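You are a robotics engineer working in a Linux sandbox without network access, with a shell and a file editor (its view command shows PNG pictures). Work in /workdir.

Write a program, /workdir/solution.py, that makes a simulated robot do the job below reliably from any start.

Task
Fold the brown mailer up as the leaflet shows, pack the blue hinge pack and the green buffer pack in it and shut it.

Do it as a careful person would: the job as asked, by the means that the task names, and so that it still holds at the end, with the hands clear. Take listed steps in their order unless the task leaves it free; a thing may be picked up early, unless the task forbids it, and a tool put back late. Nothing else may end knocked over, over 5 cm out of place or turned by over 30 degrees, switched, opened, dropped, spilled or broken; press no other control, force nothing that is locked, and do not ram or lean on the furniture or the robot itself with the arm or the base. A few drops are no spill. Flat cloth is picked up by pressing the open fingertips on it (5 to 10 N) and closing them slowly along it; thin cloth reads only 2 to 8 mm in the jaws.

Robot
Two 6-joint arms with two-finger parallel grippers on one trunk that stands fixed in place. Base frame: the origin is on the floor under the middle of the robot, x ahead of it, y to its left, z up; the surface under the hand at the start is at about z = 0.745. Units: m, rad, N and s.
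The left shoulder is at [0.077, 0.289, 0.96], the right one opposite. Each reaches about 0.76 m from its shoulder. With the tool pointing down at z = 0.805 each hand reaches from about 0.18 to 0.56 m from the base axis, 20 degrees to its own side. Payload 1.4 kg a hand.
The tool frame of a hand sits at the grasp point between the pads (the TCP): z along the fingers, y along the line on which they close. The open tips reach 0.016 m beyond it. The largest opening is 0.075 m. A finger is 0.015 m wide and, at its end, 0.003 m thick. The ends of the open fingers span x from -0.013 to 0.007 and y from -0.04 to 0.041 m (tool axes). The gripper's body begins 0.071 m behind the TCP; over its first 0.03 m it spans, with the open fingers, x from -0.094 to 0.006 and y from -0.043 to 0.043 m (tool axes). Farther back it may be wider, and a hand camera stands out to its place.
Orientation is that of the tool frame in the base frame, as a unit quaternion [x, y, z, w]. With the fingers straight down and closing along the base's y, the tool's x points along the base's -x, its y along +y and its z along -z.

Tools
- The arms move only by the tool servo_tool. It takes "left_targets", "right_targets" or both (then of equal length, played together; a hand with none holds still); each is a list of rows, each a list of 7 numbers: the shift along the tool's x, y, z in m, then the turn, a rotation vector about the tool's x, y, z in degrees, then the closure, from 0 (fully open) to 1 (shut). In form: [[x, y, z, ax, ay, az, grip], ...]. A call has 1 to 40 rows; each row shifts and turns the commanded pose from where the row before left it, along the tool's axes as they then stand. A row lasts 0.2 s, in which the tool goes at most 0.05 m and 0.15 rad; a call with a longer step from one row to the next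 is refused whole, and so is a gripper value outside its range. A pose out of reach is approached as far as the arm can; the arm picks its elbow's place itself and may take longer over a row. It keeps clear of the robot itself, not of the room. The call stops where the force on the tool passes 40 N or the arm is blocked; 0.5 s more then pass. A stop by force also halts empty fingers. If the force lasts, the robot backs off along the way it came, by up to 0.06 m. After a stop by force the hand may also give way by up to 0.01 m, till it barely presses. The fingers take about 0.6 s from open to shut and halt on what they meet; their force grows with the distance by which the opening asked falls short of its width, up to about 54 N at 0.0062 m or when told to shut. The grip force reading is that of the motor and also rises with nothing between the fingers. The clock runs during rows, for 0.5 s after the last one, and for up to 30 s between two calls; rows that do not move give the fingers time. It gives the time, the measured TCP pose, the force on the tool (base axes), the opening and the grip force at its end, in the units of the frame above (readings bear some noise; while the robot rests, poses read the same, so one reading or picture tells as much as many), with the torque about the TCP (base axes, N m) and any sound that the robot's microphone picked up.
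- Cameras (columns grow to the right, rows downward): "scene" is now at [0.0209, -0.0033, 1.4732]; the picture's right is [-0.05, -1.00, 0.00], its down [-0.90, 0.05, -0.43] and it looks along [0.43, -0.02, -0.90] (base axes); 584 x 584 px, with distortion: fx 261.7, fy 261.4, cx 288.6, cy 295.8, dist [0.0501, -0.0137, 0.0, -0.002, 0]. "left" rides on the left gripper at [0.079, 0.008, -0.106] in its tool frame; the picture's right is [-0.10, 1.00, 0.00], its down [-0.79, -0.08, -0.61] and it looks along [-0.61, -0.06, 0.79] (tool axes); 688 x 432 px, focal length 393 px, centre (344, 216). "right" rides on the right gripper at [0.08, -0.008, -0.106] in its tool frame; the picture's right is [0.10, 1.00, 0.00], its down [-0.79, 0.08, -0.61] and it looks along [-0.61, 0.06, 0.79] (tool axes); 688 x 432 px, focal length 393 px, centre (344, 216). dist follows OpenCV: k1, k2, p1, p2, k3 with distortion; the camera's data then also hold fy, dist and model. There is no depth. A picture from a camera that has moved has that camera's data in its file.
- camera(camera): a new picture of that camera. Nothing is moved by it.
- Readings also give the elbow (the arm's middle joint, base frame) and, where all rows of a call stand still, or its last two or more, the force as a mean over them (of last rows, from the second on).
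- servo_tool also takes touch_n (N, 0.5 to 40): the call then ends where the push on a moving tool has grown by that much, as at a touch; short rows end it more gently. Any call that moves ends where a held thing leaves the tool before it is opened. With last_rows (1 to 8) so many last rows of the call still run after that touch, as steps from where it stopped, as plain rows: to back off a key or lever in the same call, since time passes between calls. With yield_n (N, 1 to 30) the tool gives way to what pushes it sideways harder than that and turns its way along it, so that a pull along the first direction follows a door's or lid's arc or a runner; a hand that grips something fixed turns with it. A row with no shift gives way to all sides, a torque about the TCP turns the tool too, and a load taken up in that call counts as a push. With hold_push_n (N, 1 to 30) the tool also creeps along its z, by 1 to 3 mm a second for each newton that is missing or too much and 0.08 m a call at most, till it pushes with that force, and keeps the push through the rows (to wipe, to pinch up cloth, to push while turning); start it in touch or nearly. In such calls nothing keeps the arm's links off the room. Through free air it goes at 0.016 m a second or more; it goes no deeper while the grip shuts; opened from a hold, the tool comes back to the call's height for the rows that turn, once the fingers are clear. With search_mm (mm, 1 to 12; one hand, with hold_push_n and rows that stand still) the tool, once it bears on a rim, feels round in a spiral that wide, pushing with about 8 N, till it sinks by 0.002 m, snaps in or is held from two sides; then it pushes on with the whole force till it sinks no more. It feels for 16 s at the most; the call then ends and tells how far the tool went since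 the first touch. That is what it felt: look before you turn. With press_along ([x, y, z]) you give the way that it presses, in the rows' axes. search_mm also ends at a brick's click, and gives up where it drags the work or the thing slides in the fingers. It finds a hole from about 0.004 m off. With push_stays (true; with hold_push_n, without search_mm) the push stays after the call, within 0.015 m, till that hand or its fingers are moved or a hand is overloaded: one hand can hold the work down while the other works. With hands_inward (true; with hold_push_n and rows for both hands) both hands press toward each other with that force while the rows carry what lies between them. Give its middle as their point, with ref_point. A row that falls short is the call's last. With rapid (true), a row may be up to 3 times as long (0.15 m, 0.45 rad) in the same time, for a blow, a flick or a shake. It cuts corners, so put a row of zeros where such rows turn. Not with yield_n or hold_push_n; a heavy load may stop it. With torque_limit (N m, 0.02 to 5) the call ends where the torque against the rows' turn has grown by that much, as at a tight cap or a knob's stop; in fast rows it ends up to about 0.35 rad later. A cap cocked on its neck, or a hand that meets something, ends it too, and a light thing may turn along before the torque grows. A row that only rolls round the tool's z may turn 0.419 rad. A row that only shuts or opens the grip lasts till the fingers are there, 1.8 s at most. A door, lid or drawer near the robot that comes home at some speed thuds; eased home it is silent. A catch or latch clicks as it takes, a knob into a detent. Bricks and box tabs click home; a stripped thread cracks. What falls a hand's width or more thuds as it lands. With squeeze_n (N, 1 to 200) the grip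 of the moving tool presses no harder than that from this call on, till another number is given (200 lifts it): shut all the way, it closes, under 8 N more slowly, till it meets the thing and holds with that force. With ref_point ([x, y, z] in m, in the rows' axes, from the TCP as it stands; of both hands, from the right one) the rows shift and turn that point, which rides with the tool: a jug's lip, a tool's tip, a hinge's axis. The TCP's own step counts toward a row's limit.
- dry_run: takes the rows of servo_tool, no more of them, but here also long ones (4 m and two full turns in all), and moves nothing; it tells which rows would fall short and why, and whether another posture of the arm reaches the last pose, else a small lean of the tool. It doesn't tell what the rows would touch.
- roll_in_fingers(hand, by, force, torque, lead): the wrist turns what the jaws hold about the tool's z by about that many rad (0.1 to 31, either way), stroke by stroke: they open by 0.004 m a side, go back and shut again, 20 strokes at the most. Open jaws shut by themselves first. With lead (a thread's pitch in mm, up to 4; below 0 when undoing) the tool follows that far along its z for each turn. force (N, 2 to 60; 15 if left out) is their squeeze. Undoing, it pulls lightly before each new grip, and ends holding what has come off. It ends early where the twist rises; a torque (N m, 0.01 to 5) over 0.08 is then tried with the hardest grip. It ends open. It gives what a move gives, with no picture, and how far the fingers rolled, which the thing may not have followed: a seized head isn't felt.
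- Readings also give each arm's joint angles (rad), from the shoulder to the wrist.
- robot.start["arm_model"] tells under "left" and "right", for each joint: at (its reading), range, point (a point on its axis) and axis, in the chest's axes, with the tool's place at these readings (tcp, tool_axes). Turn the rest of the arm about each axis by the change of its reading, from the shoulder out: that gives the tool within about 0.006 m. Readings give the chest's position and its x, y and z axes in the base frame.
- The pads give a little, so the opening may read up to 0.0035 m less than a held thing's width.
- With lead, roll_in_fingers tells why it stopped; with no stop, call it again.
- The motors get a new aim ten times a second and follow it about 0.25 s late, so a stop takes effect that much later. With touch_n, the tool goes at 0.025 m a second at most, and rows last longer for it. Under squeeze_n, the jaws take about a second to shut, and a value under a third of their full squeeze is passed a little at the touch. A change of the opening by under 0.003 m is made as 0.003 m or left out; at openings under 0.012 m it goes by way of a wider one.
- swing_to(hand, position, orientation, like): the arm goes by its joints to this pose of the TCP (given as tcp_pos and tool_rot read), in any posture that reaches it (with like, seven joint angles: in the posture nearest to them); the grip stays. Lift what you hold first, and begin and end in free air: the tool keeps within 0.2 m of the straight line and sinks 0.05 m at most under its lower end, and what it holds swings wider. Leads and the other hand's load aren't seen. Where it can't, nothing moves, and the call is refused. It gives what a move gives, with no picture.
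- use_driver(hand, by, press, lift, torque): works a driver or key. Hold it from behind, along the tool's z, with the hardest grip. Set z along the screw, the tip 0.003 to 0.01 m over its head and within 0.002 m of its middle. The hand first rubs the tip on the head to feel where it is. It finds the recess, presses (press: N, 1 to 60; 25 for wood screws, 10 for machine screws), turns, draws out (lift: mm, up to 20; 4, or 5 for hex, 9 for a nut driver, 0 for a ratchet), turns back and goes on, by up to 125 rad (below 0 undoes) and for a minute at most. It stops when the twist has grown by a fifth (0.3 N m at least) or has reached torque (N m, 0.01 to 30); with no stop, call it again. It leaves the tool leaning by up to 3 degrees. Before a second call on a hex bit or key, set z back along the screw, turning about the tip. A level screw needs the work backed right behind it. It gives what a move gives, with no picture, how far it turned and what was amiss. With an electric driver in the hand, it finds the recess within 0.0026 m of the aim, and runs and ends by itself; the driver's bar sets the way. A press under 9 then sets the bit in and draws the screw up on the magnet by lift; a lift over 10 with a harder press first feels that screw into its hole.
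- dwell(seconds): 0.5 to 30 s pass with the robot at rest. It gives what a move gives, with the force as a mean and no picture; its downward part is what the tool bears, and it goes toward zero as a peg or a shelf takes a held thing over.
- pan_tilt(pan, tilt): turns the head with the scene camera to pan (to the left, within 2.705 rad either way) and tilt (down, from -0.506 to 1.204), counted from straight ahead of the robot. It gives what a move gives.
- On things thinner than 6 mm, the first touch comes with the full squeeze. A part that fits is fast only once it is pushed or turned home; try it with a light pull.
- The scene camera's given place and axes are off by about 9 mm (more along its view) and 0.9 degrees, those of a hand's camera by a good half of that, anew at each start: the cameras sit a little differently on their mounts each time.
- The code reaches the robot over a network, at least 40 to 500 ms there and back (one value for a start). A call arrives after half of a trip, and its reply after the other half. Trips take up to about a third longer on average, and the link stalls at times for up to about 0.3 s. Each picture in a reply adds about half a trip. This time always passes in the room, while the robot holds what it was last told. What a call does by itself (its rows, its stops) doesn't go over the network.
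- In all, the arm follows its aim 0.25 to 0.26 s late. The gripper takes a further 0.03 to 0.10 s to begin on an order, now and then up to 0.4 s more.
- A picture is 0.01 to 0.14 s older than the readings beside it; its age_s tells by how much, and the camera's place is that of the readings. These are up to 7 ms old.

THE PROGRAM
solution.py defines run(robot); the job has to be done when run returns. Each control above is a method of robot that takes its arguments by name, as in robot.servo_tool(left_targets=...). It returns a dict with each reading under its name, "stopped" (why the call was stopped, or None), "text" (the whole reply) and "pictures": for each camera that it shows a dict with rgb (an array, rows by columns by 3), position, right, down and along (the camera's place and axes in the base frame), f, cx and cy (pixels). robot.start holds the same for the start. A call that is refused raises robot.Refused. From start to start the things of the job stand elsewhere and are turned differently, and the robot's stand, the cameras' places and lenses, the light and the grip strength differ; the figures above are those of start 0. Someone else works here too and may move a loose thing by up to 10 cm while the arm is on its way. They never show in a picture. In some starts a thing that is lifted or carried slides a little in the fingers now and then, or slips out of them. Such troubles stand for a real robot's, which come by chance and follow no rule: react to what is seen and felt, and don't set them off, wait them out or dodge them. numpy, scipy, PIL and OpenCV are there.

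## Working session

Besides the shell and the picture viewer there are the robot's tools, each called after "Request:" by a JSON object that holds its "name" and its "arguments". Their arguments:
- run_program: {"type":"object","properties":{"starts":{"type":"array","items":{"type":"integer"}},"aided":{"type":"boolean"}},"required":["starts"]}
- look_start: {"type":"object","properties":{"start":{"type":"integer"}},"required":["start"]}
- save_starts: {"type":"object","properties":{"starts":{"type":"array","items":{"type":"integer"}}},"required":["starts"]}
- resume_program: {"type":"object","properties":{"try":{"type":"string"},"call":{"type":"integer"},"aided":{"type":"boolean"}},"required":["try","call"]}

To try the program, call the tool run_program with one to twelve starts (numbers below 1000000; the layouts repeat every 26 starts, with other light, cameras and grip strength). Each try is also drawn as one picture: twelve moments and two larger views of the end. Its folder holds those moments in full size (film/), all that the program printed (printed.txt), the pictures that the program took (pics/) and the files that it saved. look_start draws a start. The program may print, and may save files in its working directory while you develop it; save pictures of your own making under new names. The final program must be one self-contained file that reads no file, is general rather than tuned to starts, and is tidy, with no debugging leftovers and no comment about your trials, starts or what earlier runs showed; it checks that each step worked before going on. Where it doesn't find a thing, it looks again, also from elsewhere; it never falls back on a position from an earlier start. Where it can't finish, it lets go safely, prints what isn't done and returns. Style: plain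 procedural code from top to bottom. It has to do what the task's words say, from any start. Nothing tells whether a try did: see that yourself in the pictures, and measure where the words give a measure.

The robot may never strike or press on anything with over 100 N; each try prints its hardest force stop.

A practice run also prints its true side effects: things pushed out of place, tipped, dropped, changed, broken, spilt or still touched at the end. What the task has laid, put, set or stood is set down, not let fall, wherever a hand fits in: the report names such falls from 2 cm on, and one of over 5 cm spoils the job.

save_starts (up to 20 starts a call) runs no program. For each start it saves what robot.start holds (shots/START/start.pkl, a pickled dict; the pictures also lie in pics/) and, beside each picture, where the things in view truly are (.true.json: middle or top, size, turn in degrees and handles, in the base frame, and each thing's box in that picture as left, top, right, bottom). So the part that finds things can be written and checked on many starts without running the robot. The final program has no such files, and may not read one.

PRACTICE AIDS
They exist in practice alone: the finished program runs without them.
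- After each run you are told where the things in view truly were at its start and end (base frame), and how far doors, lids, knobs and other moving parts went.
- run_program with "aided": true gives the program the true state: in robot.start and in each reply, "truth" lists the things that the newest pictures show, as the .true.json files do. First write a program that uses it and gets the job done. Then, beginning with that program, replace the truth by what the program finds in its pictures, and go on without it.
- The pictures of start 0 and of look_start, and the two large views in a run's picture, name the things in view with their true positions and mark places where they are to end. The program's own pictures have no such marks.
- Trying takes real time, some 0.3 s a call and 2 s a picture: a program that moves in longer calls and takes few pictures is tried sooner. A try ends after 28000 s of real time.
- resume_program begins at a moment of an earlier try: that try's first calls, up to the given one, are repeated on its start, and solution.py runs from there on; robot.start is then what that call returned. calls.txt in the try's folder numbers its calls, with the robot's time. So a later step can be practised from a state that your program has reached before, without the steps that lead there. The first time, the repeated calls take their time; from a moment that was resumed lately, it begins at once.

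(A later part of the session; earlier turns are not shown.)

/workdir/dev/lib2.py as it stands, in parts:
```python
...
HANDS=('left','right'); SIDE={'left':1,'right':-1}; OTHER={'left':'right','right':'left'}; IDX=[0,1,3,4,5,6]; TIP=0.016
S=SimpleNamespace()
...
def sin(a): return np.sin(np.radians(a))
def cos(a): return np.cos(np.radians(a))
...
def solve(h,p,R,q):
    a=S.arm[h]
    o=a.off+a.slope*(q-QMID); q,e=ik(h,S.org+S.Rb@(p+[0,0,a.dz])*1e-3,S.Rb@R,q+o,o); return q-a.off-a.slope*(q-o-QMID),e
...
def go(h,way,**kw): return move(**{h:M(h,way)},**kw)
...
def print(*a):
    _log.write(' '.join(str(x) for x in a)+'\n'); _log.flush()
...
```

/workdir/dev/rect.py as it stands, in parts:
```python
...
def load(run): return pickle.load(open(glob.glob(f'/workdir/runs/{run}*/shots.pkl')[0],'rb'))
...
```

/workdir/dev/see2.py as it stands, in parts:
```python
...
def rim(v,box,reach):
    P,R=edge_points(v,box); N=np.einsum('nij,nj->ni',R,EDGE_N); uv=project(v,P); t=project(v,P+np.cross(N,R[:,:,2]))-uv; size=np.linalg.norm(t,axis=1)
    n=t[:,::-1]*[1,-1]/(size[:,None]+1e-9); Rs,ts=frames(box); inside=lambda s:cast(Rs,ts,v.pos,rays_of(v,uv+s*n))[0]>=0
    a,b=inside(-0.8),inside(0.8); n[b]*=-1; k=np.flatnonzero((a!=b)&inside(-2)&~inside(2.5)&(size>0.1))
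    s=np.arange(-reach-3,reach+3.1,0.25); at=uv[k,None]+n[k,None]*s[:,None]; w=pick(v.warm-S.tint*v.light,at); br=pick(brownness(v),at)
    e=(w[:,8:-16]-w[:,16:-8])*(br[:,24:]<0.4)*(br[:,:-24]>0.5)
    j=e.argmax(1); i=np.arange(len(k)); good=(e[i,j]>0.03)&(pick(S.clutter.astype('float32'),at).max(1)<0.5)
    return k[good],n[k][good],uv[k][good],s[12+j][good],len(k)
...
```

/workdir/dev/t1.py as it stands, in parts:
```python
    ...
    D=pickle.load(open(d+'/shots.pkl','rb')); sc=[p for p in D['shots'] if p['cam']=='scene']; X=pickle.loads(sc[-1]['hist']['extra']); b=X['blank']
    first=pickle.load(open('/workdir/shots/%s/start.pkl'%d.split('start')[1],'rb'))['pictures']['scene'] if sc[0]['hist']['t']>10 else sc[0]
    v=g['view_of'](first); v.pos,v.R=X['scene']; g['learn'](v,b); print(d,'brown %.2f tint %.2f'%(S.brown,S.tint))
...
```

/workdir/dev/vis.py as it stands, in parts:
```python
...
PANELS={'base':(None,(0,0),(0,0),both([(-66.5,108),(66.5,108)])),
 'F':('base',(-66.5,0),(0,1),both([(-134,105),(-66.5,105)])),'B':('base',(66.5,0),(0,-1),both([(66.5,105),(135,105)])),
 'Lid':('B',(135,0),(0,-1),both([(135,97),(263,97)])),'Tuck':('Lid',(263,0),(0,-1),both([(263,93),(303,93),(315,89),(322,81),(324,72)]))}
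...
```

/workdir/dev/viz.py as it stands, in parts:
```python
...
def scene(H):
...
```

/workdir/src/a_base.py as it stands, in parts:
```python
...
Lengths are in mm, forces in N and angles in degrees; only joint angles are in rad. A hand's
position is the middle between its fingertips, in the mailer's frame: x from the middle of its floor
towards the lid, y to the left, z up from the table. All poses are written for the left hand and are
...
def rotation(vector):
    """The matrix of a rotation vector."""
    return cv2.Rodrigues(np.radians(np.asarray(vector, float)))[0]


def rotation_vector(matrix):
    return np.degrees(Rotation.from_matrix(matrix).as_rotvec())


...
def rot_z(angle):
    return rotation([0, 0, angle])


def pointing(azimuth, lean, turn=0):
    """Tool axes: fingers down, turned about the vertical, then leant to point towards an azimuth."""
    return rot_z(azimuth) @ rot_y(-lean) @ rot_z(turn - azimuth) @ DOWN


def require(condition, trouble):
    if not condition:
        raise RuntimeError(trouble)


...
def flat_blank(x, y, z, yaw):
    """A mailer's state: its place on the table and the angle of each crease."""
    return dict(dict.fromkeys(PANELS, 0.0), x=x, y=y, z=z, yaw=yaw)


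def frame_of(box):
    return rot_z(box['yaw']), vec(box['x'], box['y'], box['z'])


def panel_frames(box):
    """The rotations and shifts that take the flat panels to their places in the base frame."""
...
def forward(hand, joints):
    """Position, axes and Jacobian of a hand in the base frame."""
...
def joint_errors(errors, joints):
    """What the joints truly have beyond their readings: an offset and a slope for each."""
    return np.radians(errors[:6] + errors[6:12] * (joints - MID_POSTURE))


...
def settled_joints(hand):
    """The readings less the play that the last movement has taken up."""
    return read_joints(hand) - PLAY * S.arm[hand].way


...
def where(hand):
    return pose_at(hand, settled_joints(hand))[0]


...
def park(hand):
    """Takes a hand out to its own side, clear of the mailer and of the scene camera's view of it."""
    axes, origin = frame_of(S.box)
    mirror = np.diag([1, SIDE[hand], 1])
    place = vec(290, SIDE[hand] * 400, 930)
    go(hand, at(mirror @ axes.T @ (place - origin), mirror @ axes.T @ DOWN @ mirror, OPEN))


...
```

```bash
cd /workdir; cat > src/b_see.py <<'E'

# ------------------------------------------------------------------------------------- the cameras

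def look(camera):
    """A new picture with its camera's lens and true place. The table's brightness is about 1."""
    picture = S.robot.camera(camera=camera)['pictures'][camera]
    colour = cv2.GaussianBlur(picture['rgb'].astype('float32'), (0, 0), 0.7)
    colour /= np.percentile(colour.mean(2), 80)
    axes = np.column_stack([picture['right'], picture['down'], picture['along']])
    view = SimpleNamespace(
        camera=camera, colour=colour, light=colour.mean(2), warm=colour[..., 0] - colour[..., 2],
        position=np.array(picture['position']) * 1000, axes=Rotation.from_matrix(axes).as_matrix(),
        lens=np.array([[picture['f'], 0, picture['cx']], [0, picture.get('fy', picture['f']), picture['cy']],
                       [0, 0, 1]], float), distortion=np.array(picture.get('dist', np.zeros(5)), float))
    if camera in HANDS:
        arm = S.arm[camera]
        if arm.mount is None:
            tool = Rotation.from_quat(S.reply[f'{camera}_tool_rot']).as_matrix()
            offset = view.position - np.array(S.reply[f'{camera}_tcp_pos']) * 1000
            arm.mount = (tool.T @ offset - [0, 0, TIP], tool.T @ view.axes)
        view.joints = settled_joints(camera)
        view.position, view.axes = hand_camera(camera, view.joints, arm.errors)
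    elif S.scene:
        view.position, view.axes = S.scene.position, S.scene.axes
    return view


def camera_mount(hand, errors):
    position, axes = S.arm[hand].mount
    return position + errors[12:15], rotation(errors[15:18]) @ axes


def hand_camera(hand, joints, errors):
    position, tool, _ = forward(hand, joints + joint_errors(errors, joints))
    offset, axes = camera_mount(hand, errors)
    return position + tool @ offset, tool @ axes


def placed(view, position, axes):
    """The same view with its camera in another place."""
    return SimpleNamespace(**dict(vars(view), position=position, axes=axes))


def project(view, points):
    """Pixels of points; those that the lens cannot see are put far outside the picture."""
    seen = (points - view.position) @ view.axes
    depth = np.where(seen[..., 2] > 20, seen[..., 2], np.nan)
    x, y = seen[..., 0] / depth, seen[..., 1] / depth
    k1, k2, p1, p2, k3 = view.distortion
    r2 = x * x + y * y
    radial = np.where(r2 < 3, 1 + k1 * r2 + k2 * r2 ** 2 + k3 * r2 ** 3, np.nan)
    bent = np.stack([x * radial + 2 * p1 * x * y + p2 * (r2 + 2 * x * x),
                     y * radial + 2 * p2 * x * y + p1 * (r2 + 2 * y * y)], axis=-1)
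    return np.nan_to_num(bent * np.diag(view.lens)[:2] + view.lens[:2, 2], nan=-999)


def rays_of(view, pixels):
    flat = cv2.undistortPoints(np.array(pixels, float).reshape(-1, 1, 2), view.lens, view.distortion)
    return np.c_[flat[:, 0], np.ones(len(flat))] @ view.axes.T


def pick(image, pixels):
    return cv2.remap(image, pixels.astype('float32'), None, cv2.INTER_LINEAR)


def grown(mask, pixels):
    """A mask made wider, or narrower, by so many pixels."""
    change = cv2.dilate if pixels > 0 else cv2.erode
    return change(mask.astype('uint8'), np.ones((2 * abs(pixels) + 1,) * 2, 'uint8')) > 0


def shows_card(view, box, pixels):
    """For each pixel, whether a panel of the mailer lies on its ray."""
    rays, hit = rays_of(view, pixels), np.zeros(len(pixels), bool)
    for axes, origin, (normals, limits) in zip(*panel_frames(box), PANEL_SIDES):
        start, runs = (view.position - origin) @ axes, rays @ axes
        depth = (np.copysign(1.5, start[2]) - start[2]) / (runs[:, 2] + 1e-12)
        hit |= (depth > 0) & ((start[:2] + depth[:, None] * runs[:, :2]) @ normals.T < limits + 0.01).all(1)
    return hit


def edge_points(view, box):
    """Points on the edges of the panels' faces that look at the camera, and the edges' directions."""
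    axes, origins = (part[EDGE_PANEL] for part in panel_frames(box))
    points, faces = np.einsum('nij,nj->ni', axes, EDGE_POINT) + origins, axes[:, :, 2]
    points += 1.5 * faces * np.sign(np.sum((view.position - points) * faces, axis=1))[:, None]
    return points, np.cross(np.einsum('nij,nj->ni', axes, EDGE_NORMAL), faces)


def rim(view, box, margin):
    """The edge points on the mailer's outline in a picture: indices, pixels and outward normals."""
    points, directions = edge_points(view, box)
    pixels = project(view, points)
    runs = project(view, points + directions) - pixels
    lengths = np.linalg.norm(runs, axis=1)
    normals = runs[:, ::-1] * [1, -1] / (lengths[:, None] + 1e-9)
    normals[shows_card(view, box, pixels + 0.8 * normals)] *= -1
    free = (lengths > 0.1) & (pixels > 6).all(1) & (pixels < np.array(view.light.shape[::-1]) - 7).all(1)
    for distance in (-2, -0.8, 0.8, margin):
        free &= shows_card(view, box, pixels + distance * normals) == (distance < 0)
    return np.flatnonzero(free), pixels[free], normals[free]


def robust_step(slopes, shifts, scale, spread, towards=0):
    """The change of some parameters that best explains shifts of edges, heedless of outliers."""
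    step = np.zeros(len(spread))
    for _ in range(10):
        weighted = slopes / (1 + ((shifts - slopes @ step) / max(0.5, scale)) ** 2)[:, None]
        information = slopes.T @ weighted
        step = np.linalg.solve(information + np.diag(1 / spread ** 2), weighted.T @ shifts + towards / spread ** 2)
    return step, information, np.sum(np.abs(shifts - slopes @ step) < 1)


# ---------------------------------------------------------------- measuring the arms by the blank

# Where a hand stands to picture the blank (x from the robot, y from the blank), and how it points.
LOOKS = [((320, 110, 170), (0, 0, 0)), ((350, 50, 100), (0, 0, -30)), ((340, 130, 130), (-90, 30, 0)),
         ((370, 170, 160), (0, 0, -90)), ((430, 130, 120), (-90, 15, -100)), ((320, 100, 100), (-90, 15, -70)),
         ((360, 20, 150), (-60, 25, -20)), ((420, 170, 90), (-90, 45, -30)), ((380, 200, 120), (0, 25, -60)),
         ((340, 70, 140), (0, 10, 20))]
BLANK = flat_blank(0, 0, 0, 0)


def match_blank(view, box, reach, turn):
    """How well, and where near a place, the flat blank fits the picture laid out on the table."""
    grid = np.arange(-350 - reach, 351 + reach, 4.0)
    x, y = np.meshgrid(grid + box['x'], grid + box['y'], indexing='ij')
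    pixels = project(view, np.stack([x, y, np.full_like(x, box['z'] + 3)], axis=-1))
    light = pick(view.light, pixels)
    lit, warmth = light > 0.45, pick(view.warm, pixels) / np.maximum(light, 0.45)
    require(lit.any(), f'the {view.camera} camera does not see the table')
    low, high = np.percentile(warmth[lit], (15, 90))
    card = ((np.clip((warmth - low) / (high - low + 1e-6), 0, 1) - 0.5) * lit).astype('float32')
    matches = []
    for yaw in box['yaw'] + np.arange(-turn, turn + 0.1, 1.5):
        shape = np.zeros((176, 176), 'uint8')
        for *_, outline in PANELS.values():
            corners = np.array(outline) @ rot_z(yaw)[:2, :2].T + 350
            cv2.fillPoly(shape, [np.int32(corners[:, ::-1] * 4)], 1, shift=4)
        scores = cv2.matchTemplate(card, np.float32(2.0 * shape - grown(shape, 8)), cv2.TM_CCORR) / shape.sum()
        row, column = np.unravel_index(scores.argmax(), scores.shape)
        matches.append((scores.max(), box['x'] + 4 * row - reach, box['y'] + 4 * column - reach, yaw))
    score, x, y, yaw = max(matches)
    return score, flat_blank(x, y, box['z'], yaw)


def seen_from(box, position, axes):
    box_axes, origin = frame_of(box)
    return box_axes.T @ (position - origin), box_axes.T @ axes


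def blank_edges(view, reach):
    """The blank's outline in a picture, with the shift from each point to the edge that is seen."""
    indices, pixels, normals = rim(view, BLANK, np.clip(reach, 3, 8))
    if len(indices) == 0:
        return indices, pixels, normals, np.zeros(0)
    steps = np.arange(-reach - 7, reach + 7.1, 0.5)
    across = pixels[:, None] + normals[:, None] * steps[:, None]
    warm, lit = pick(view.warm, across), pick(view.light, across) > 0.45
    drop = (warm[:, 12:-16] - warm[:, 16:-12]) * (lit[:, 22:-6] | lit[:, 28:]) * lit[:, :-28]
    best = drop.argmax(1)
    before, peak, after = (drop[np.arange(len(best)), np.clip(best, 1, drop.shape[1] - 2) + k] for k in (-1, 0, 1))
    shifts = steps[14 + best] + np.clip((after - before) / np.maximum(2 * peak - before - after, 1e-6), -1, 1) / 4
    found = drop.max(1) > 0.05
    return indices[found], pixels[found], normals[found], shifts[found]


def sight_blank(view):
    """The view with its camera placed in the blank's frame by the blank's edges, or None."""
    view = placed(view, *seen_from(S.box, view.position, view.axes))
    view = placed(view, *seen_from(match_blank(view, BLANK, 60, 7.5)[1], view.position, view.axes))
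    for reach in (24, 16, 10, 6, 4, 3):
        indices, pixels, normals, shifts = blank_edges(view, reach)
        if len(indices) < 40:
            return None
        points = edge_points(view, BLANK)[0][indices]
        nudged = [placed(view, view.position + d[:3], rotation(d[3:]) @ view.axes) for d in np.eye(6) / 100]
        slopes = np.column_stack([np.sum((project(v, points) - pixels) * normals, axis=1) * 100 for v in nudged])
        step, information, fitting = robust_step(slopes, shifts, reach / 6, vec(10, 10, 10, 3, 3, 3))
        view = placed(view, view.position + step[:3], rotation(step[3:]) @ view.axes)
    view.covariance = 4 * np.linalg.inv(information + 1e-4 * np.eye(6))
    return view if fitting > max(40, 0.6 * len(indices)) else None


def fingertip_pixels(view, errors):
    """Where the open fingertips belong in a hand camera's picture."""
    half = OPEN / 2 + 1.2
    return project(placed(view, *camera_mount(view.camera, errors)), np.array([[4, -half, 0], [4, half, 0]]))


def find_fingertips(views):
    """The tops of the two dark shapes that stay put in a hand camera's pictures."""
    light, tips = np.percentile([view.light for view in views], 85, axis=0), []
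    for left, top in np.int32(fingertip_pixels(views[0], np.zeros(18)) - [65, 70]):
        window = cv2.resize(np.float32(light[top:top + 150, left:left + 130]), None, fx=4, fy=4)
        dark = window < (np.percentile(window, 3) + np.median(window[:80])) / 2
        labels = cv2.connectedComponents(dark.astype('uint8'))[1]
        require(labels[-1].any(), 'a fingertip is not in sight')
        rows, columns = np.nonzero(labels == np.bincount(labels[-1][labels[-1] > 0]).argmax())
        tips.append((left + (columns[rows < rows.min() + 10].mean() + 0.5) / 4 - 0.5, top + rows.min() / 4 - 0.5))
    return np.array(tips)


def adjust(sightings, fingertips, rough):
    """Finds the errors of both arms and the blank's place that explain the hand cameras' pictures."""
    spread = np.r_[np.tile([1.5] * 3 + [3] * 3 + [0.7] * 6 + [4] * 3 + [0.7] * 3, 2), 10, 10, 0.7, 1.5]
    prior = np.r_[np.zeros(36), rough['x'], rough['y'], TABLE, rough['yaw']]
    weights = []
    for view in sightings:
        jacobian = forward(view.camera, view.joints)[2] * np.radians(0.07) * np.repeat([1, 57.3], 3)[:, None]
        covariance = view.covariance + jacobian @ jacobian.T + np.diag(np.repeat([0.3, 0.04], 3) ** 2)
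        weights.append(np.linalg.cholesky(np.linalg.inv(covariance)).T)

    def misfit(values):
        errors, parts = dict(left=values[:18], right=values[18:36]), [(values - prior) / spread]
        for view, weight in zip(sightings, weights):
            position, axes = seen_from(flat_blank(*values[36:]), *hand_camera(view.camera, view.joints, errors[view.camera]))
            miss = weight @ np.r_[view.position - position, rotation_vector(view.axes @ axes.T)]
            parts.append(miss / (1 + miss @ miss / 30) ** 0.25 if len(sightings) > 6 else miss)
        parts += [(fingertip_pixels(view, errors[view.camera]) - tips).ravel() / 0.7 for view, tips in fingertips]
        return np.concatenate(parts)

    values = np.r_[S.arm['left'].errors, S.arm['right'].errors, [S.box[key] for key in ('x', 'y', 'z', 'yaw')]]
    result = least_squares(misfit, values, x_scale=spread, max_nfev=8)
    S.arm['left'].errors, S.arm['right'].errors = result.x[:18], result.x[18:36]
    S.box = flat_blank(*result.x[36:])
    return result.fun[40:].std()


def find_blank():
    """The flat blank's rough place, looked for with the head turned several ways if need be."""
    pan, tilt = S.robot.start['head pan, tilt']
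    for turn, nod in ((0, 0), (0.3, -0.15), (-0.3, -0.15)):
        S.reply = S.robot.pan_tilt(pan=pan + turn, tilt=tilt + nod)
        score, box = match_blank(look('scene'), flat_blank(380, 20, TABLE, 0), 200, 21)
        if score > 0.3:
            return box
    raise RuntimeError('the flat mailer is not to be seen')


def calibrate():
    """The arms lie some degrees off their readings; the blank serves as a gauge to measure that."""
    S.scene = None
    for hand in HANDS:
        park(hand)
    S.box = rough = find_blank()
    sightings, fingertips = [], []
    for hand in HANDS:
        views = []
        for (x, y, z), attitude in LOOKS:
            go(hand, at((x - rough['x'], y, z), pointing(*attitude), OPEN))
            views.append(look(hand))
            sightings += filter(None, [sight_blank(views[-1])])
            if len(views) in (1, 3):
                adjust(sightings, fingertips, rough)
        park(hand)
        require(sum(view.camera == hand for view in sightings) >= 6, f'the {hand} camera sees too little')
        fingertips.append((views[0], find_fingertips(views)))
    misfit = adjust(sightings, fingertips, rough)
    view = look('scene')
    now = match_blank(view, rough, 120, 9)[1]
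    require(np.hypot(now['x'] - rough['x'], now['y'] - rough['y']) < 7, 'the mailer has been moved')
    require(misfit < 2, 'the pictures of the blank do not agree')
    view = sight_blank(view)
    require(view, 'the edges of the blank are not to be seen')
    axes, origin = frame_of(S.box)
    learn_scene(placed(view, origin + axes @ view.position, axes @ view.axes))


# ---------------------------------------------------------------- following the mailer as it folds

def silhouette(view, box):
    mask = np.zeros(view.light.shape, 'uint8')
    for axes, origin, (*_, outline) in zip(*panel_frames(box), PANELS.values()):
        corners = project(view, np.array(outline) @ axes[:, :2].T + origin)
        cv2.fillPoly(mask, [np.int32(np.round(corners * 16))], 1, shift=4)
    return mask > 0


def learn_scene(view):
    """Notes the scene camera's true place, the colours of card and table, and other brown things."""
    card, lit = silhouette(view, S.box), view.light > 0.45
    warmth = view.warm / np.maximum(view.light, 0.1)
    S.scene = SimpleNamespace(position=view.position, axes=view.axes,
                              card=np.median(warmth[grown(card, -2) & lit]),
                              table=np.median(warmth[grown(card, 12) & ~grown(card, 3) & lit]))
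    S.scene.clutter = grown((brownness(view) > 0.35) & ~grown(card, 3), 1)


def brownness(view):
    """About 0 on the table and 1 on card."""
    return (view.warm - S.scene.table * view.light) / np.maximum(view.light, 0.2) / (S.scene.card - S.scene.table)


def evidence(view):
    """Above 0 where a pixel speaks for card, below 0 where it speaks against it."""
    return np.float32(np.clip(brownness(view) * 1.25, 0, 1) - 0.5) * ~S.scene.clutter


def match_mailer(view, box, reach, turn):
    """The mailer's state, shifted and turned to where its silhouette fits the picture best."""
    field, middle = np.pad(evidence(view), reach), vec(box['x'], box['y'], box['z'] + 50)
    scale = (project(view, middle + np.eye(3)[:2]) - project(view, middle)).T
    matches = []
    for yaw in box['yaw'] + np.arange(-turn, turn + 0.1, 3):
        mask = np.uint8(silhouette(view, dict(box, yaw=yaw)))
        left, top, width, height = cv2.boundingRect(mask)
        scores = cv2.matchTemplate(field[top:top + height + 2 * reach, left:left + width + 2 * reach],
                                   np.float32(mask[top:top + height, left:left + width]), cv2.TM_CCORR)
        row, column = np.unravel_index(scores.argmax(), scores.shape)
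        matches.append((scores.max(), *np.linalg.solve(scale, vec(column - reach, row - reach)), yaw))
    _, x, y, yaw = max(matches)
    return dict(box, x=box['x'] + x, y=box['y'] + y, yaw=yaw)


def fit_mailer(view, box, slack):
    """Fits the mailer's place and the creases that have slack; also gives the share of edges that fit."""
    prior, slack = box, dict(slack, x=30, y=30, yaw=10)
    brown, warm = np.float32(brownness(view)), np.float32(view.warm - S.scene.table * view.light)
    for reach in (6, 5, 4, 3, 2, 2, 2):
        indices, pixels, normals = rim(view, box, 2.5)
        steps = np.arange(-reach - 3, reach + 3.1, 0.25)
        across = pixels[:, None] + normals[:, None] * steps[:, None]
        warmth, card = pick(warm, across), pick(brown, across)
        drop = (warmth[:, 8:-16] - warmth[:, 16:-8]) * (card[:, 24:] < 0.4) * (card[:, :-24] > 0.5)
        found = (drop.max(1) > 0.03) & (pick(np.float32(S.scene.clutter), across).max(1) < 0.5)
        nudged = [edge_points(view, dict(box, **{name: box[name] + 0.1}))[0][indices] for name in slack]
        slopes = np.column_stack([np.sum((project(view, p) - pixels) * normals, axis=1) * 10 for p in nudged])
        step, _, fitting = robust_step(slopes[found], steps[12 + drop.argmax(1)][found], reach / 3,
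                                       vec(*slack.values()), vec(*(prior[name] - box[name] for name in slack)))
        box = dict(box, **{name: box[name] + change for name, change in zip(slack, step)})
    return box, fitting / len(indices)
E
python3 - <<'E'
import pickle,numpy as np
st=pickle.load(open('/workdir/shots/0/start.pkl','rb'))
print([k for k in st]); print(st['head pan, tilt'] if 'head pan, tilt' in st else None)
import json
print(json.dumps(json.load(open('/workdir/shots/0/pics/000_scene.true.json')))[:300])
E
ls runs | tail -20; ls shots; ls runs/048_start2
```

```text
['stopped', 'text', 'time_s', 'left_tcp_pos', 'left_tool_rot', 'left_ft_force', 'left_moment', 'left_opening', 'left_finger_force', 'left_joint angles', 'left_elbow', 'right_tcp_pos', 'right_tool_rot', 'right_ft_force', 'right_moment', 'right_opening', 'right_finger_force', 'right_joint angles', 'right_elbow', 'chest position', 'chest axes', 'head pan, tilt', 'pictures', 'arm_model']
[-0.051, 1.124]
{"time_s": 0.0, "things": [{"name": "brown mailer", "centre": [0.325, -0.025, 0.746], "size": [0.216, 0.133, 0.003], "yaw": -90.0, "tilt": 0, "foot_top_z": [0.745, 0.748], "box": [251, 287, 326, 332]}, {"name": "blue hinge pack", "centre": [0.34, 0.326, 0.755], "size": [0.055, 0.095, 0.021], "yaw": 
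037_start2
038_start2
039_start2
040_start2
041_start2
042_start2
043_start2
044_start2
045_start2
046_start2
047_start2
048_start0
048_start2
048_start5
048_start7
049_start2
050_start2
051_start2
052_start2
053_start2
0
1
10
11
12
13
14
15
16
17
18
19
2
20
21
22
23
24
25
3
4
5
6
7
8
9
calls.txt
film
film.png
log.txt
pics
printed.txt
shots.pkl
solution.py
```

```bash
cd /workdir; python3 - <<'E'
import pickle,numpy as np,cv2,json,glob
ims=[]
for n in (0,3,5,8,11,13,17,22):
    try: st=pickle.load(open('shots/%d/start.pkl'%n,'rb'))
    except Exception as e: print(e); continue
    im=st['pictures']['scene']['rgb']; ims.append(im[130:430,40:544])
rows=[np.hstack(ims[i:i+2]) for i in range(0,len(ims)-1,2)]
cv2.imwrite('/tmp/a.png',np.vstack(rows)[...,::-1])
E
```

```text
(no output)
```

View /tmp/a.png

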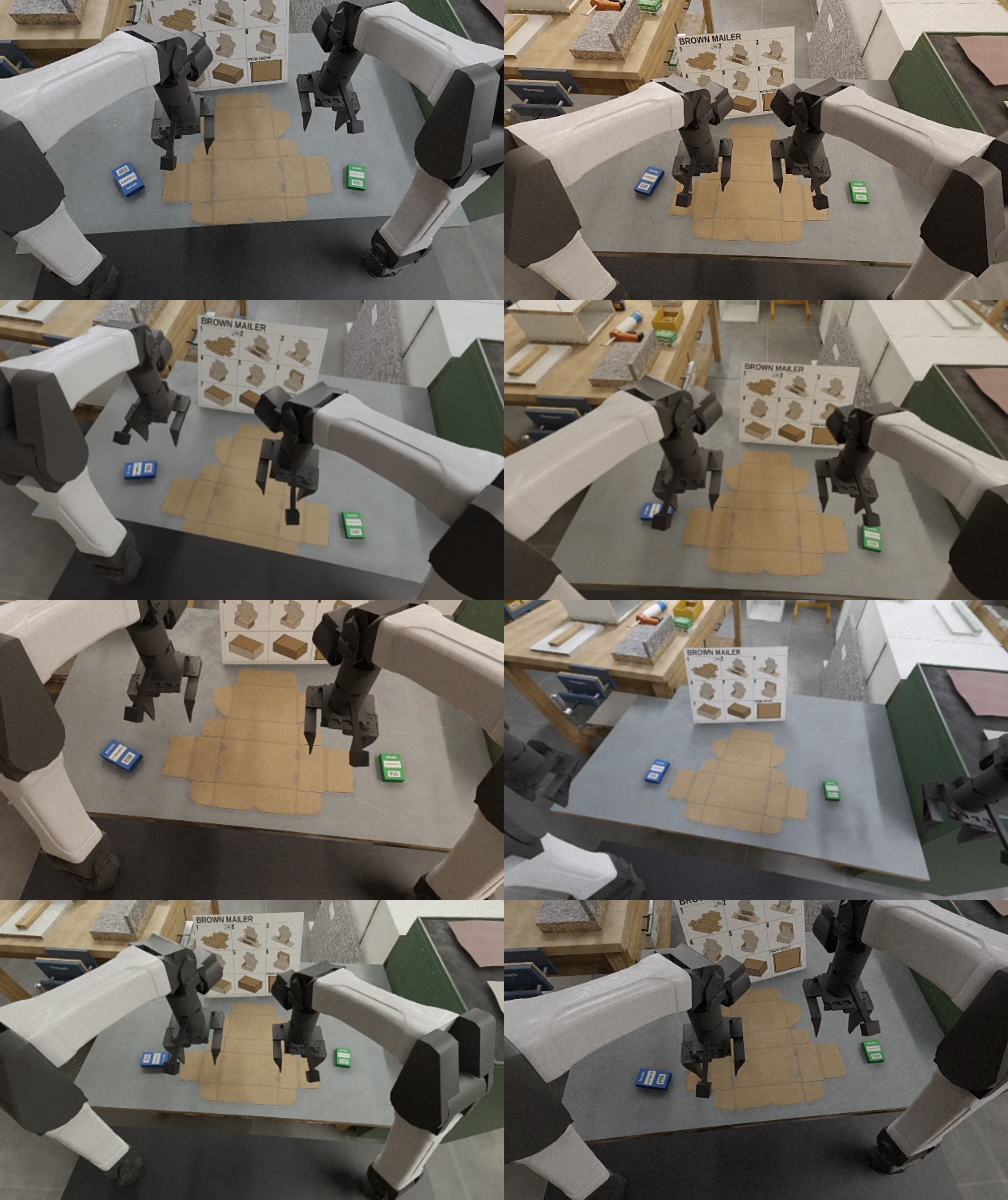

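```bash
cd /workdir; python3 - <<'E'
import pickle,numpy as np
np.set_printoptions(precision=2,suppress=True,linewidth=200)
for n in range(26):
    st=pickle.load(open('shots/%d/start.pkl'%n,'rb'))
    print(n,np.array(st['left_tcp_pos']),np.array(st['left_tool_rot']),np.array(st['right_tcp_pos']),np.array(st['right_tool_rot']),st['head pan, tilt'],st['left_opening'],st['chest position'])
E
```

```text
0 [0.32 0.11 0.96] [0. 1. 0. 0.] [ 0.36 -0.2   0.96] [-0.  1.  0. -0.] [-0.051, 1.124] 0.075 [0.0, 0.0, 0.9601]
1 [0.32 0.1  0.96] [ 0.    1.   -0.01  0.01] [ 0.25 -0.47  1.02] [ 0.    1.   -0.01  0.  ] [-0.052, 1.124] 0.075 [-0.0001, 0.0001, 0.96]
2 [0.26 0.08 0.98] [0. 1. 0. 0.] [ 0.29 -0.16  0.99] [ 0.  1.  0. -0.] [-0.052, 1.094] 0.0751 [0.0002, 0.0001, 0.9602]
3 [0.31 0.12 0.96] [ 0.    1.   -0.01 -0.  ] [ 0.32 -0.1   0.96] [-0.    1.   -0.   -0.01] [0.037, 1.012] 0.075 [0.0, -0.0001, 0.96]
4 [0.22 0.51 1.  ] [-0.    1.    0.01 -0.  ] [ 0.27 -0.06  0.96] [-0.  1.  0.  0.] [0.113, 0.981] 0.075 [-0.0, -0.0001, 0.9599]
5 [0.35 0.31 0.96] [ 0.01  1.   -0.    0.  ] [ 0.27 -0.03  0.96] [-0.    1.   -0.01 -0.  ] [0.206, 1.054] 0.0751 [0.0001, -0.0, 0.9601]
6 [0.32 0.09 0.96] [0. 1. 0. 0.] [ 0.23 -0.5   0.99] [-0.  1. -0.  0.] [-0.094, 1.047] 0.0751 [0.0002, -0.0, 0.96]
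7 [0.31 0.12 0.96] [ 0.    1.   -0.01  0.  ] [ 0.3  -0.14  1.  ] [-0.  1.  0.  0.] [0.028, 1.072] 0.075 [-0.0001, -0.0001, 0.96]
8 [0.3  0.15 1.03] [ 0.    1.    0.01 -0.  ] [ 0.34 -0.2   0.96] [0. 1. 0. 0.] [0.049, 0.909] 0.075 [0.0001, 0.0002, 0.9598]
9 [0.26 0.07 1.  ] [0. 1. 0. 0.] [ 0.34 -0.2   0.96] [0. 1. 0. 0.] [0.005, 0.892] 0.075 [-0.0001, -0.0, 0.9598]
10 [0.32 0.09 0.96] [ 0.    1.    0.   -0.01] [ 0.35 -0.18  0.96] [-0.    1.    0.01  0.  ] [-0.061, 1.103] 0.0751 [0.0001, -0.0001, 0.96]
11 [0.36 0.21 0.96] [ 0.  1. -0.  0.] [ 0.31 -0.11  0.96] [-0.    1.    0.01  0.  ] [0.117, 1.122] 0.075 [-0.0001, 0.0, 0.96]
12 [0.32 0.3  0.96] [0. 1. 0. 0.] [ 0.27 -0.02  0.96] [-0.  1.  0.  0.] [0.356, 1.133] 0.0749 [-0.0, 0.0001, 0.9601]
13 [0.21 0.51 0.99] [-0.  1.  0. -0.] [ 0.3  -0.41  0.95] [ 0.    1.   -0.01 -0.  ] [0.157, 0.949] 0.075 [-0.0, 0.0, 0.96]
14 [0.35 0.31 0.96] [0.01 1.   0.   0.  ] [ 0.3  -0.39  0.96] [ 0.    1.   -0.   -0.01] [0.216, 1.201] 0.0749 [-0.0, -0.0001, 0.96]
15 [0.32 0.09 0.96] [0. 1. 0. 0.] [ 0.35 -0.19  0.96] [0. 1. 0. 0.] [-0.028, 1.1] 0.0749 [0.0, 0.0001, 0.9599]
16 [0.23 0.5  0.96] [-0.  1.  0. -0.] [ 0.27 -0.06  0.98] [0. 1. 0. 0.] [0.168, 1.047] 0.0749 [-0.0001, 0.0, 0.9598]
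17 [0.3  0.14 1.01] [ 0.  1. -0. -0.] [ 0.32 -0.1   0.96] [-0.    1.    0.01  0.  ] [0.073, 1.052] 0.0749 [-0.0001, -0.0, 0.9599]
18 [0.33 0.21 0.98] [0. 1. 0. 0.] [ 0.31 -0.1   0.96] [-0.    1.   -0.   -0.01] [0.199, 1.089] 0.0751 [-0.0002, 0.0003, 0.9599]
19 [0.34 0.19 0.96] [ 0.    1.   -0.01  0.  ] [ 0.31 -0.13  0.98] [-0.  1.  0. -0.] [0.113, 1.161] 0.075 [0.0001, 0.0002, 0.9601]
20 [0.27 0.45 1.01] [-0.    1.    0.01  0.  ] [ 0.31 -0.13  0.96] [-0.  1.  0. -0.] [-0.098, 0.915] 0.075 [0.0001, 0.0, 0.9601]
21 [0.35 0.18 0.96] [ 0.  1. -0.  0.] [ 0.31 -0.11  0.99] [-0.  1.  0. -0.] [0.08, 1.121] 0.0749 [0.0, 0.0, 0.9599]
22 [0.27 0.05 0.96] [ 0.  1. -0.  0.] [ 0.33 -0.21  0.99] [0. 1. 0. 0.] [-0.094, 1.11] 0.0752 [0.0, 0.0001, 0.96]
23 [0.26 0.08 1.  ] [0. 1. 0. 0.] [ 0.25 -0.48  1.01] [ 0.    1.   -0.01  0.  ] [-0.033, 1.031] 0.0751 [0.0, -0.0001, 0.9599]
24 [0.32 0.24 0.96] [ 0.    1.   -0.01  0.  ] [ 0.3  -0.4   0.95] [ 0.    1.   -0.01 -0.  ] [0.251, 1.065] 0.0749 [-0.0, 0.0, 0.9599]
25 [0.35 0.26 0.96] [ 0.  1. -0. -0.] [ 0.29 -0.42  0.95] [ 0.    1.   -0.01 -0.  ] [0.176, 1.019] 0.075 [-0.0001, 0.0002, 0.9602]
```

```bash
cd /workdir; cat > src/c_packs_see.py <<'E'

# ------------------------------------------------------------------------------- finding the packs

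def pack_colour(view, name):
    channel = PACKS[name][1]
    own, others = view.colour[..., channel], np.delete(view.colour, channel, axis=2).max(2)
    return own - others > 0.25 * own + 0.04


def on_level(view, pixels, height):
    """Where the rays of pixels meet a level this high above the table."""
    rays = rays_of(view, pixels)
    return view.position + rays * (S.box['z'] + height - view.position[2]) / np.minimum(rays[:, 2:], -1e-3)


def find_pack(view, name):
    """The x, y and bearing of a pack that lies flat and in full view on the table, or None."""
    width, length, height = PACKS[name][0]
    corners = np.array([(x * length / 2, y * width / 2, z * height) for x in (-1, 1) for y in (-1, 1) for z in (0, 1)])
    directions = np.array([cos(np.arange(0, 360, 15)), sin(np.arange(0, 360, 15))])
    coloured = pack_colour(view, name)
    count, labels = cv2.connectedComponents(np.uint8(grown(coloured, 3)))
    fits = []
    for label in range(1, count):
        pixels = np.argwhere(coloured & (labels == label))[:, ::-1]
        if len(pixels) < 60:
            continue
        middle, extents = on_level(view, pixels, height).mean(0), (pixels @ directions).max(0)
        if not (200 < middle[0] < 650 and abs(middle[1]) < 650):
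            continue
        scale = np.linalg.norm(middle - view.position) / view.lens[0, 0]

        def misfit(place):
            outline = project(view, corners @ rot_z(place[2]).T + [place[0], place[1], S.box['z']])
            return ((outline @ directions).max(0) - extents) * scale - place[3]

        for bearing in (0, 45, 90, 135):
            fit = least_squares(misfit, [*middle[:2], bearing, 0], loss='soft_l1', diff_step=1e-3, max_nfev=30)
            fits.append((fit.fun.std() + abs(fit.x[3]) / 3, *fit.x[:3]))
    return min(fits)[1:] if fits and min(fits)[0] < 3 else None
E
cat > dev/ld.py <<'E'
# loads the sources offline
import pickle,glob,json,numpy as np,cv2
np.set_printoptions(precision=1,suppress=True,linewidth=200)
def load():
    g={}; exec(compile(''.join(open(f).read() for f in sorted(glob.glob('/workdir/src/*.py'))),'src','exec'),g); return g
class Still:
    def __init__(s,start): s.start=start; s.pic=start['pictures']
    def camera(s,camera): return dict(pictures=s.pic)
E
cat > dev/t2.py <<'E'
import sys; sys.path.insert(0,'/workdir/dev')
from ld import *; import time
g=load(); S=g['S']
for n in range(26):
    st=pickle.load(open('/workdir/shots/%d/start.pkl'%n,'rb')); T={t['name']:t for t in json.load(open('/workdir/shots/%d/pics/000_scene.true.json'%n))['things']}
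    g['set_up'](Still(st)); v=g['look']('scene'); t=time.time(); sc,box=g['match_blank'](v,g['flat_blank'](380,20,745,0),200,21); t=time.time()-t
    c=np.array(T['brown mailer']['centre'])*1e3; S.box=box; w=g['sight_blank'](v); s='%d score %.2f %s %.1f %.1fs'%(n,sc,np.array([box['x'],box['y']])-c[:2],box['yaw'],t)
    if w:
        S.box=g['flat_blank'](c[0],c[1],745,0); v=g['placed'](v,w.position+[c[0],c[1],745],w.axes)
        for name in g['PACKS']:
            t=time.time(); p=g['find_pack'](v,name); t=time.time()-t
            s+=' | '+(str(np.array([p[0]-T[name]['centre'][0]*1e3,p[1]-T[name]['centre'][1]*1e3,(p[2]-T[name]['yaw'])%180-90])) if p and name in T else str(p))+' %.1fs'%t
    print(s)
E
python3 dev/t2.py
```

```text
0 score 0.55 [ 3. 13.] 0.0 0.1s | None 0.0s | None 0.0s
1 score 0.58 [-1. -3.] -1.5 0.1s | None 0.1s | [0.2 2.9 1.1] 0.0s
2 score 0.49 [-3. -3.] 0.0 0.1s | None 0.0s | None 0.0s
3 score 0.48 [-19.   3.] 0.0 0.1s | None 0.1s | [-0.5  3.2  0.4] 0.0s
4 score 0.51 [-5. 13.] 1.5 0.1s | None 0.1s | [-7.8  5.7 -1.6] 0.1s
5 score 0.45 [-12.   5.] 0.0 0.1s | None 0.0s | [ 2.3  3.5 -0.5] 0.0s
6 score 0.60 [13.  3.] 1.5 0.1s | None 0.0s | None 0.0s
7 score 0.53 [-13.  11.] -1.5 0.1s | None 0.1s | None 0.0s
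8 score 0.59 [-7.  9.] 0.0 0.1s | None 0.0s | None 0.0s
9 score 0.47 [ -9. -15.] 0.0 0.1s | None 0.1s | None 0.0s
10 score 0.54 [-3. -3.] 0.0 0.1s | None 0.0s | None 0.0s
11 score 0.58 [ 9. -1.] 1.5 0.1s | None 0.0s | [-0.2  3.2 -0.1] 0.0s
12 score 0.50 [11.  3.] 0.0 0.1s | None 0.1s | None 0.0s
13 score 0.63 [3. 7.] -1.5 0.1s | None 0.0s | None 0.0s
14 score 0.63 [21.  7.] 1.5 0.1s | None 0.0s | [-0.7  1.7  0.5] 0.0s
15 score 0.55 [1. 1.] -1.5 0.1s | None 0.0s | None 0.1s
16 score 0.53 [-3. -3.] 1.5 0.1s | None 0.0s | None 0.0s
17 score 0.51 [7. 7.] 1.5 0.1s | None 0.1s | None 0.0s
18 score 0.57 [13. -3.] 0.0 0.1s | None 0.1s | None 0.1s
19 score 0.56 [-9.  3.] 0.0 0.1s | None 0.1s | None 0.0s
20 score 0.53 [11. -7.] 1.5 0.1s | None 0.0s | None 0.0s
21 score 0.57 [-15. -29.] 0.0 0.1s | None 0.1s | None 0.1s
22 score 0.49 [ 1. -9.] 1.5 0.1s | None 0.1s | [-1.1  2.4 -1.1] 0.1s
23 score 0.50 [ 1. -3.] 0.0 0.1s | None 0.1s | None 0.1s
24 score 0.61 [-11.   3.] 0.0 0.1s | None 0.1s | None 0.0s
25 score 0.62 [-11.  -7.] 0.0 0.1s | None 0.0s | [-0.6  2.6  1. ] 0.1s
```

```bash
cd /workdir; cat > dev/t3.py <<'E'
import sys; sys.path.insert(0,'/workdir/dev')
from ld import *; import time
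g=load(); S=g['S']; rows=[]
for n in (0,2,8,13,14,20):
    st=pickle.load(open('/workdir/shots/%d/start.pkl'%n,'rb')); T={t['name']:t for t in json.load(open('/workdir/shots/%d/pics/000_scene.true.json'%n))['things']}
    g['set_up'](Still(st)); v=g['look']('scene'); c=np.array(T['brown mailer']['centre'])*1e3; S.box=g['flat_blank'](c[0],c[1],745,0); w=g['sight_blank'](v); v=g['placed'](v,w.position+[c[0],c[1],745],w.axes); row=[]
    for name in g['PACKS']:
        t=T[name]; (wd,l,h),_=g['PACKS'][name]; C=np.array([(x*wd/2,y*l/2,z*h/2) for x in(-1,1) for y in(-1,1) for z in(-1,1)])@g['rot_z'](t['yaw']).T+np.array(t['centre'])*1e3
        uv=g['project'](v,C); u=np.int32(uv.mean(0))-28; m=g['pack_colour'](v,name)
        for im in (st['pictures']['scene']['rgb'],np.uint8(np.dstack([m]*3)*255)):
            im=cv2.resize(im[u[1]:u[1]+56,u[0]:u[0]+56],None,fx=4,fy=4,interpolation=cv2.INTER_NEAREST)
            for p in uv: cv2.circle(im,tuple(np.int32((p-u+.5)*4)),2,(255,0,0),-1)
            row.append(im)
    rows.append(np.hstack(row))
cv2.imwrite('/tmp/a.png',np.vstack(rows)[...,::-1])
E
python3 dev/t3.py
```

```text
(no output)
```

View /tmp/a.png

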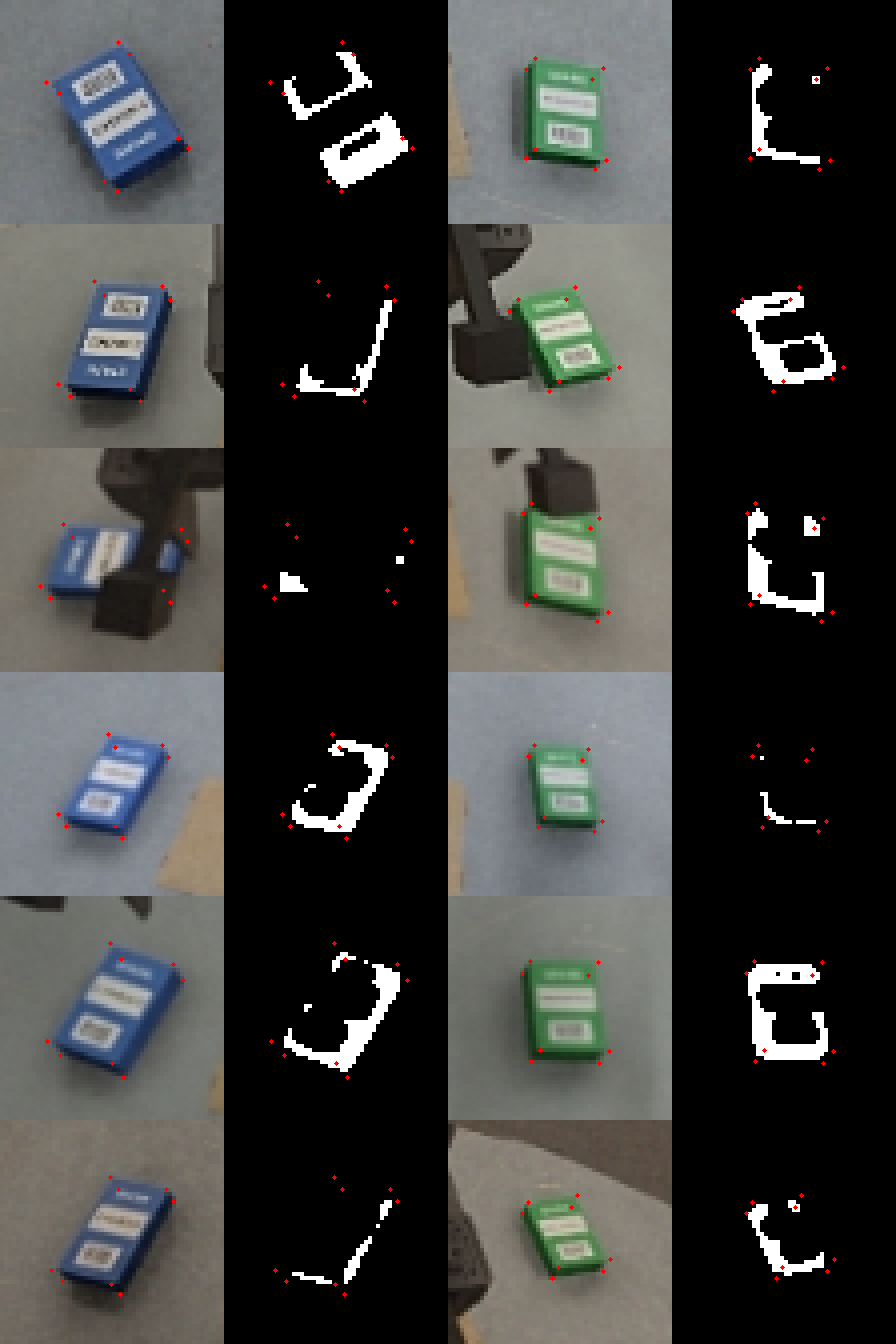

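```bash
cd /workdir; python3 - <<'E'
s=open('src/c_packs_see.py').read()
old=s[s.index('def pack_colour'):s.index('def on_level')]
new='''def pack_colour(view, name):
    """The pixels that have a pack's colour, judged against the grey of the table beside the mailer."""
    x, y = np.meshgrid(np.arange(260, 560, 10), np.r_[-520:-130:10, 140:530:10])
    table = pick(view.colour, project(view, np.stack([x, y, np.full_like(x, TABLE)], axis=-1)))
    table = table[table.mean(2) > 0.45]
    colour = view.colour / (np.median(table, axis=0) if len(table) else 1)
    channel = PACKS[name][1]
    own, others = colour[..., channel], np.delete(colour, channel, axis=2)
    return (own - others.mean(2) > 0.11 + 0.05 * own) & (own - others.max(2) > 0.07)


'''
open('src/c_packs_see.py','w').write(s.replace(old,new))
E
python3 dev/t2.py
```

```text
0 score 0.55 [ 3. 13.] 0.0 0.1s | [ 0.5 -1.2 -1.2] 0.1s | [1.1 1.1 1.6] 0.1s
1 score 0.58 [-1. -3.] -1.5 0.1s | [ 1.5 -2.9 -0.4] 0.1s | [ 0.9  1.7 -3.2] 0.1s
2 score 0.49 [-3. -3.] 0.0 0.1s | [ 2.4 -2.6 -0.9] 0.1s | [ 1.5  0.5 -1.8] 0.1s
3 score 0.48 [-19.   3.] 0.0 0.1s | [ 1.  -2.6 -0.3] 0.1s | [1.3 2.2 0. ] 0.1s
4 score 0.51 [-5. 13.] 1.5 0.1s | [3.1 1.  0.9] 0.1s | [-7.   4.7 -1.3] 0.1s
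5 score 0.45 [-12.   5.] 0.0 0.1s | [-0.  -1.3  0.8] 0.1s | [ 4.   2.1 -0.1] 0.1s
6 score 0.60 [13.  3.] 1.5 0.1s | [ 0.9 -3.5 -0.5] 0.1s | [ 0.9  1.5 -1.5] 0.1s
7 score 0.53 [-13.  11.] -1.5 0.1s | [ 1.9 -2.3 -0.3] 0.1s | None 0.1s
8 score 0.59 [-7.  9.] 0.0 0.1s | None 0.1s | [1.1 0.8 0.6] 0.1s
9 score 0.47 [ -9. -15.] 0.0 0.1s | [ 0.6 -3.9  1.2] 0.1s | None 0.0s
10 score 0.54 [-3. -3.] 0.0 0.1s | [ 1.7 -3.1  0.5] 0.1s | [2.9 1.  1.3] 0.1s
11 score 0.58 [ 9. -1.] 1.5 0.1s | [ 1.8 -1.3  1.9] 0.1s | [ 1.3  2.5 -0.6] 0.1s
12 score 0.50 [11.  3.] 0.0 0.1s | [ 1.4 -0.8 -2.6] 0.1s | [-0.1  1.3  2.2] 0.1s
13 score 0.63 [3. 7.] -1.5 0.1s | [ 0.8 -2.2  0.9] 0.1s | [2.6 1.3 2.2] 0.1s
14 score 0.63 [21.  7.] 1.5 0.1s | [ 1.3 -1.6 -0.6] 0.1s | [0.9 0.7 0.7] 0.0s
15 score 0.55 [1. 1.] -1.5 0.1s | [ 0.9 -2.6 -1.2] 0.1s | None 0.1s
16 score 0.53 [-3. -3.] 1.5 0.1s | [ 1.5 -2.1  0.2] 0.1s | [ 0.2  3.4 -0.4] 0.1s
17 score 0.51 [7. 7.] 1.5 0.1s | None 0.1s | [1.1 1.5 2.7] 0.1s
18 score 0.57 [13. -3.] 0.0 0.1s | [ 1.8 -1.4  2.5] 0.1s | [0.9 1.2 2.1] 0.1s
19 score 0.56 [-9.  3.] 0.0 0.1s | [ 0.4 -0.9  0.3] 0.1s | [ 0.5  0.1 -1.4] 0.1s
20 score 0.53 [11. -7.] 1.5 0.1s | [ 3.6 -1.1  0.9] 0.1s | [0.6 2.  0.8] 0.1s
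21 score 0.57 [-15. -29.] 0.0 0.1s | [ 0.7 -0.8  1. ] 0.1s | [ 0.7  1.7 -0.4] 0.1s
22 score 0.49 [ 1. -9.] 1.5 0.1s | None 0.2s | [ 0.6  1.7 -0.7] 0.1s
23 score 0.50 [ 1. -3.] 0.0 0.1s | [ 0.5 -4.6  0.2] 0.1s | [1.6 1.7 0.8] 0.1s
24 score 0.61 [-11.   3.] 0.0 0.1s | [ 1.6 -0.7  1.2] 0.1s | [1.7 1.5 0.9] 0.1s
25 score 0.62 [-11.  -7.] 0.0 0.1s | None 0.1s | [0.5 1.5 1.4] 0.1s
```

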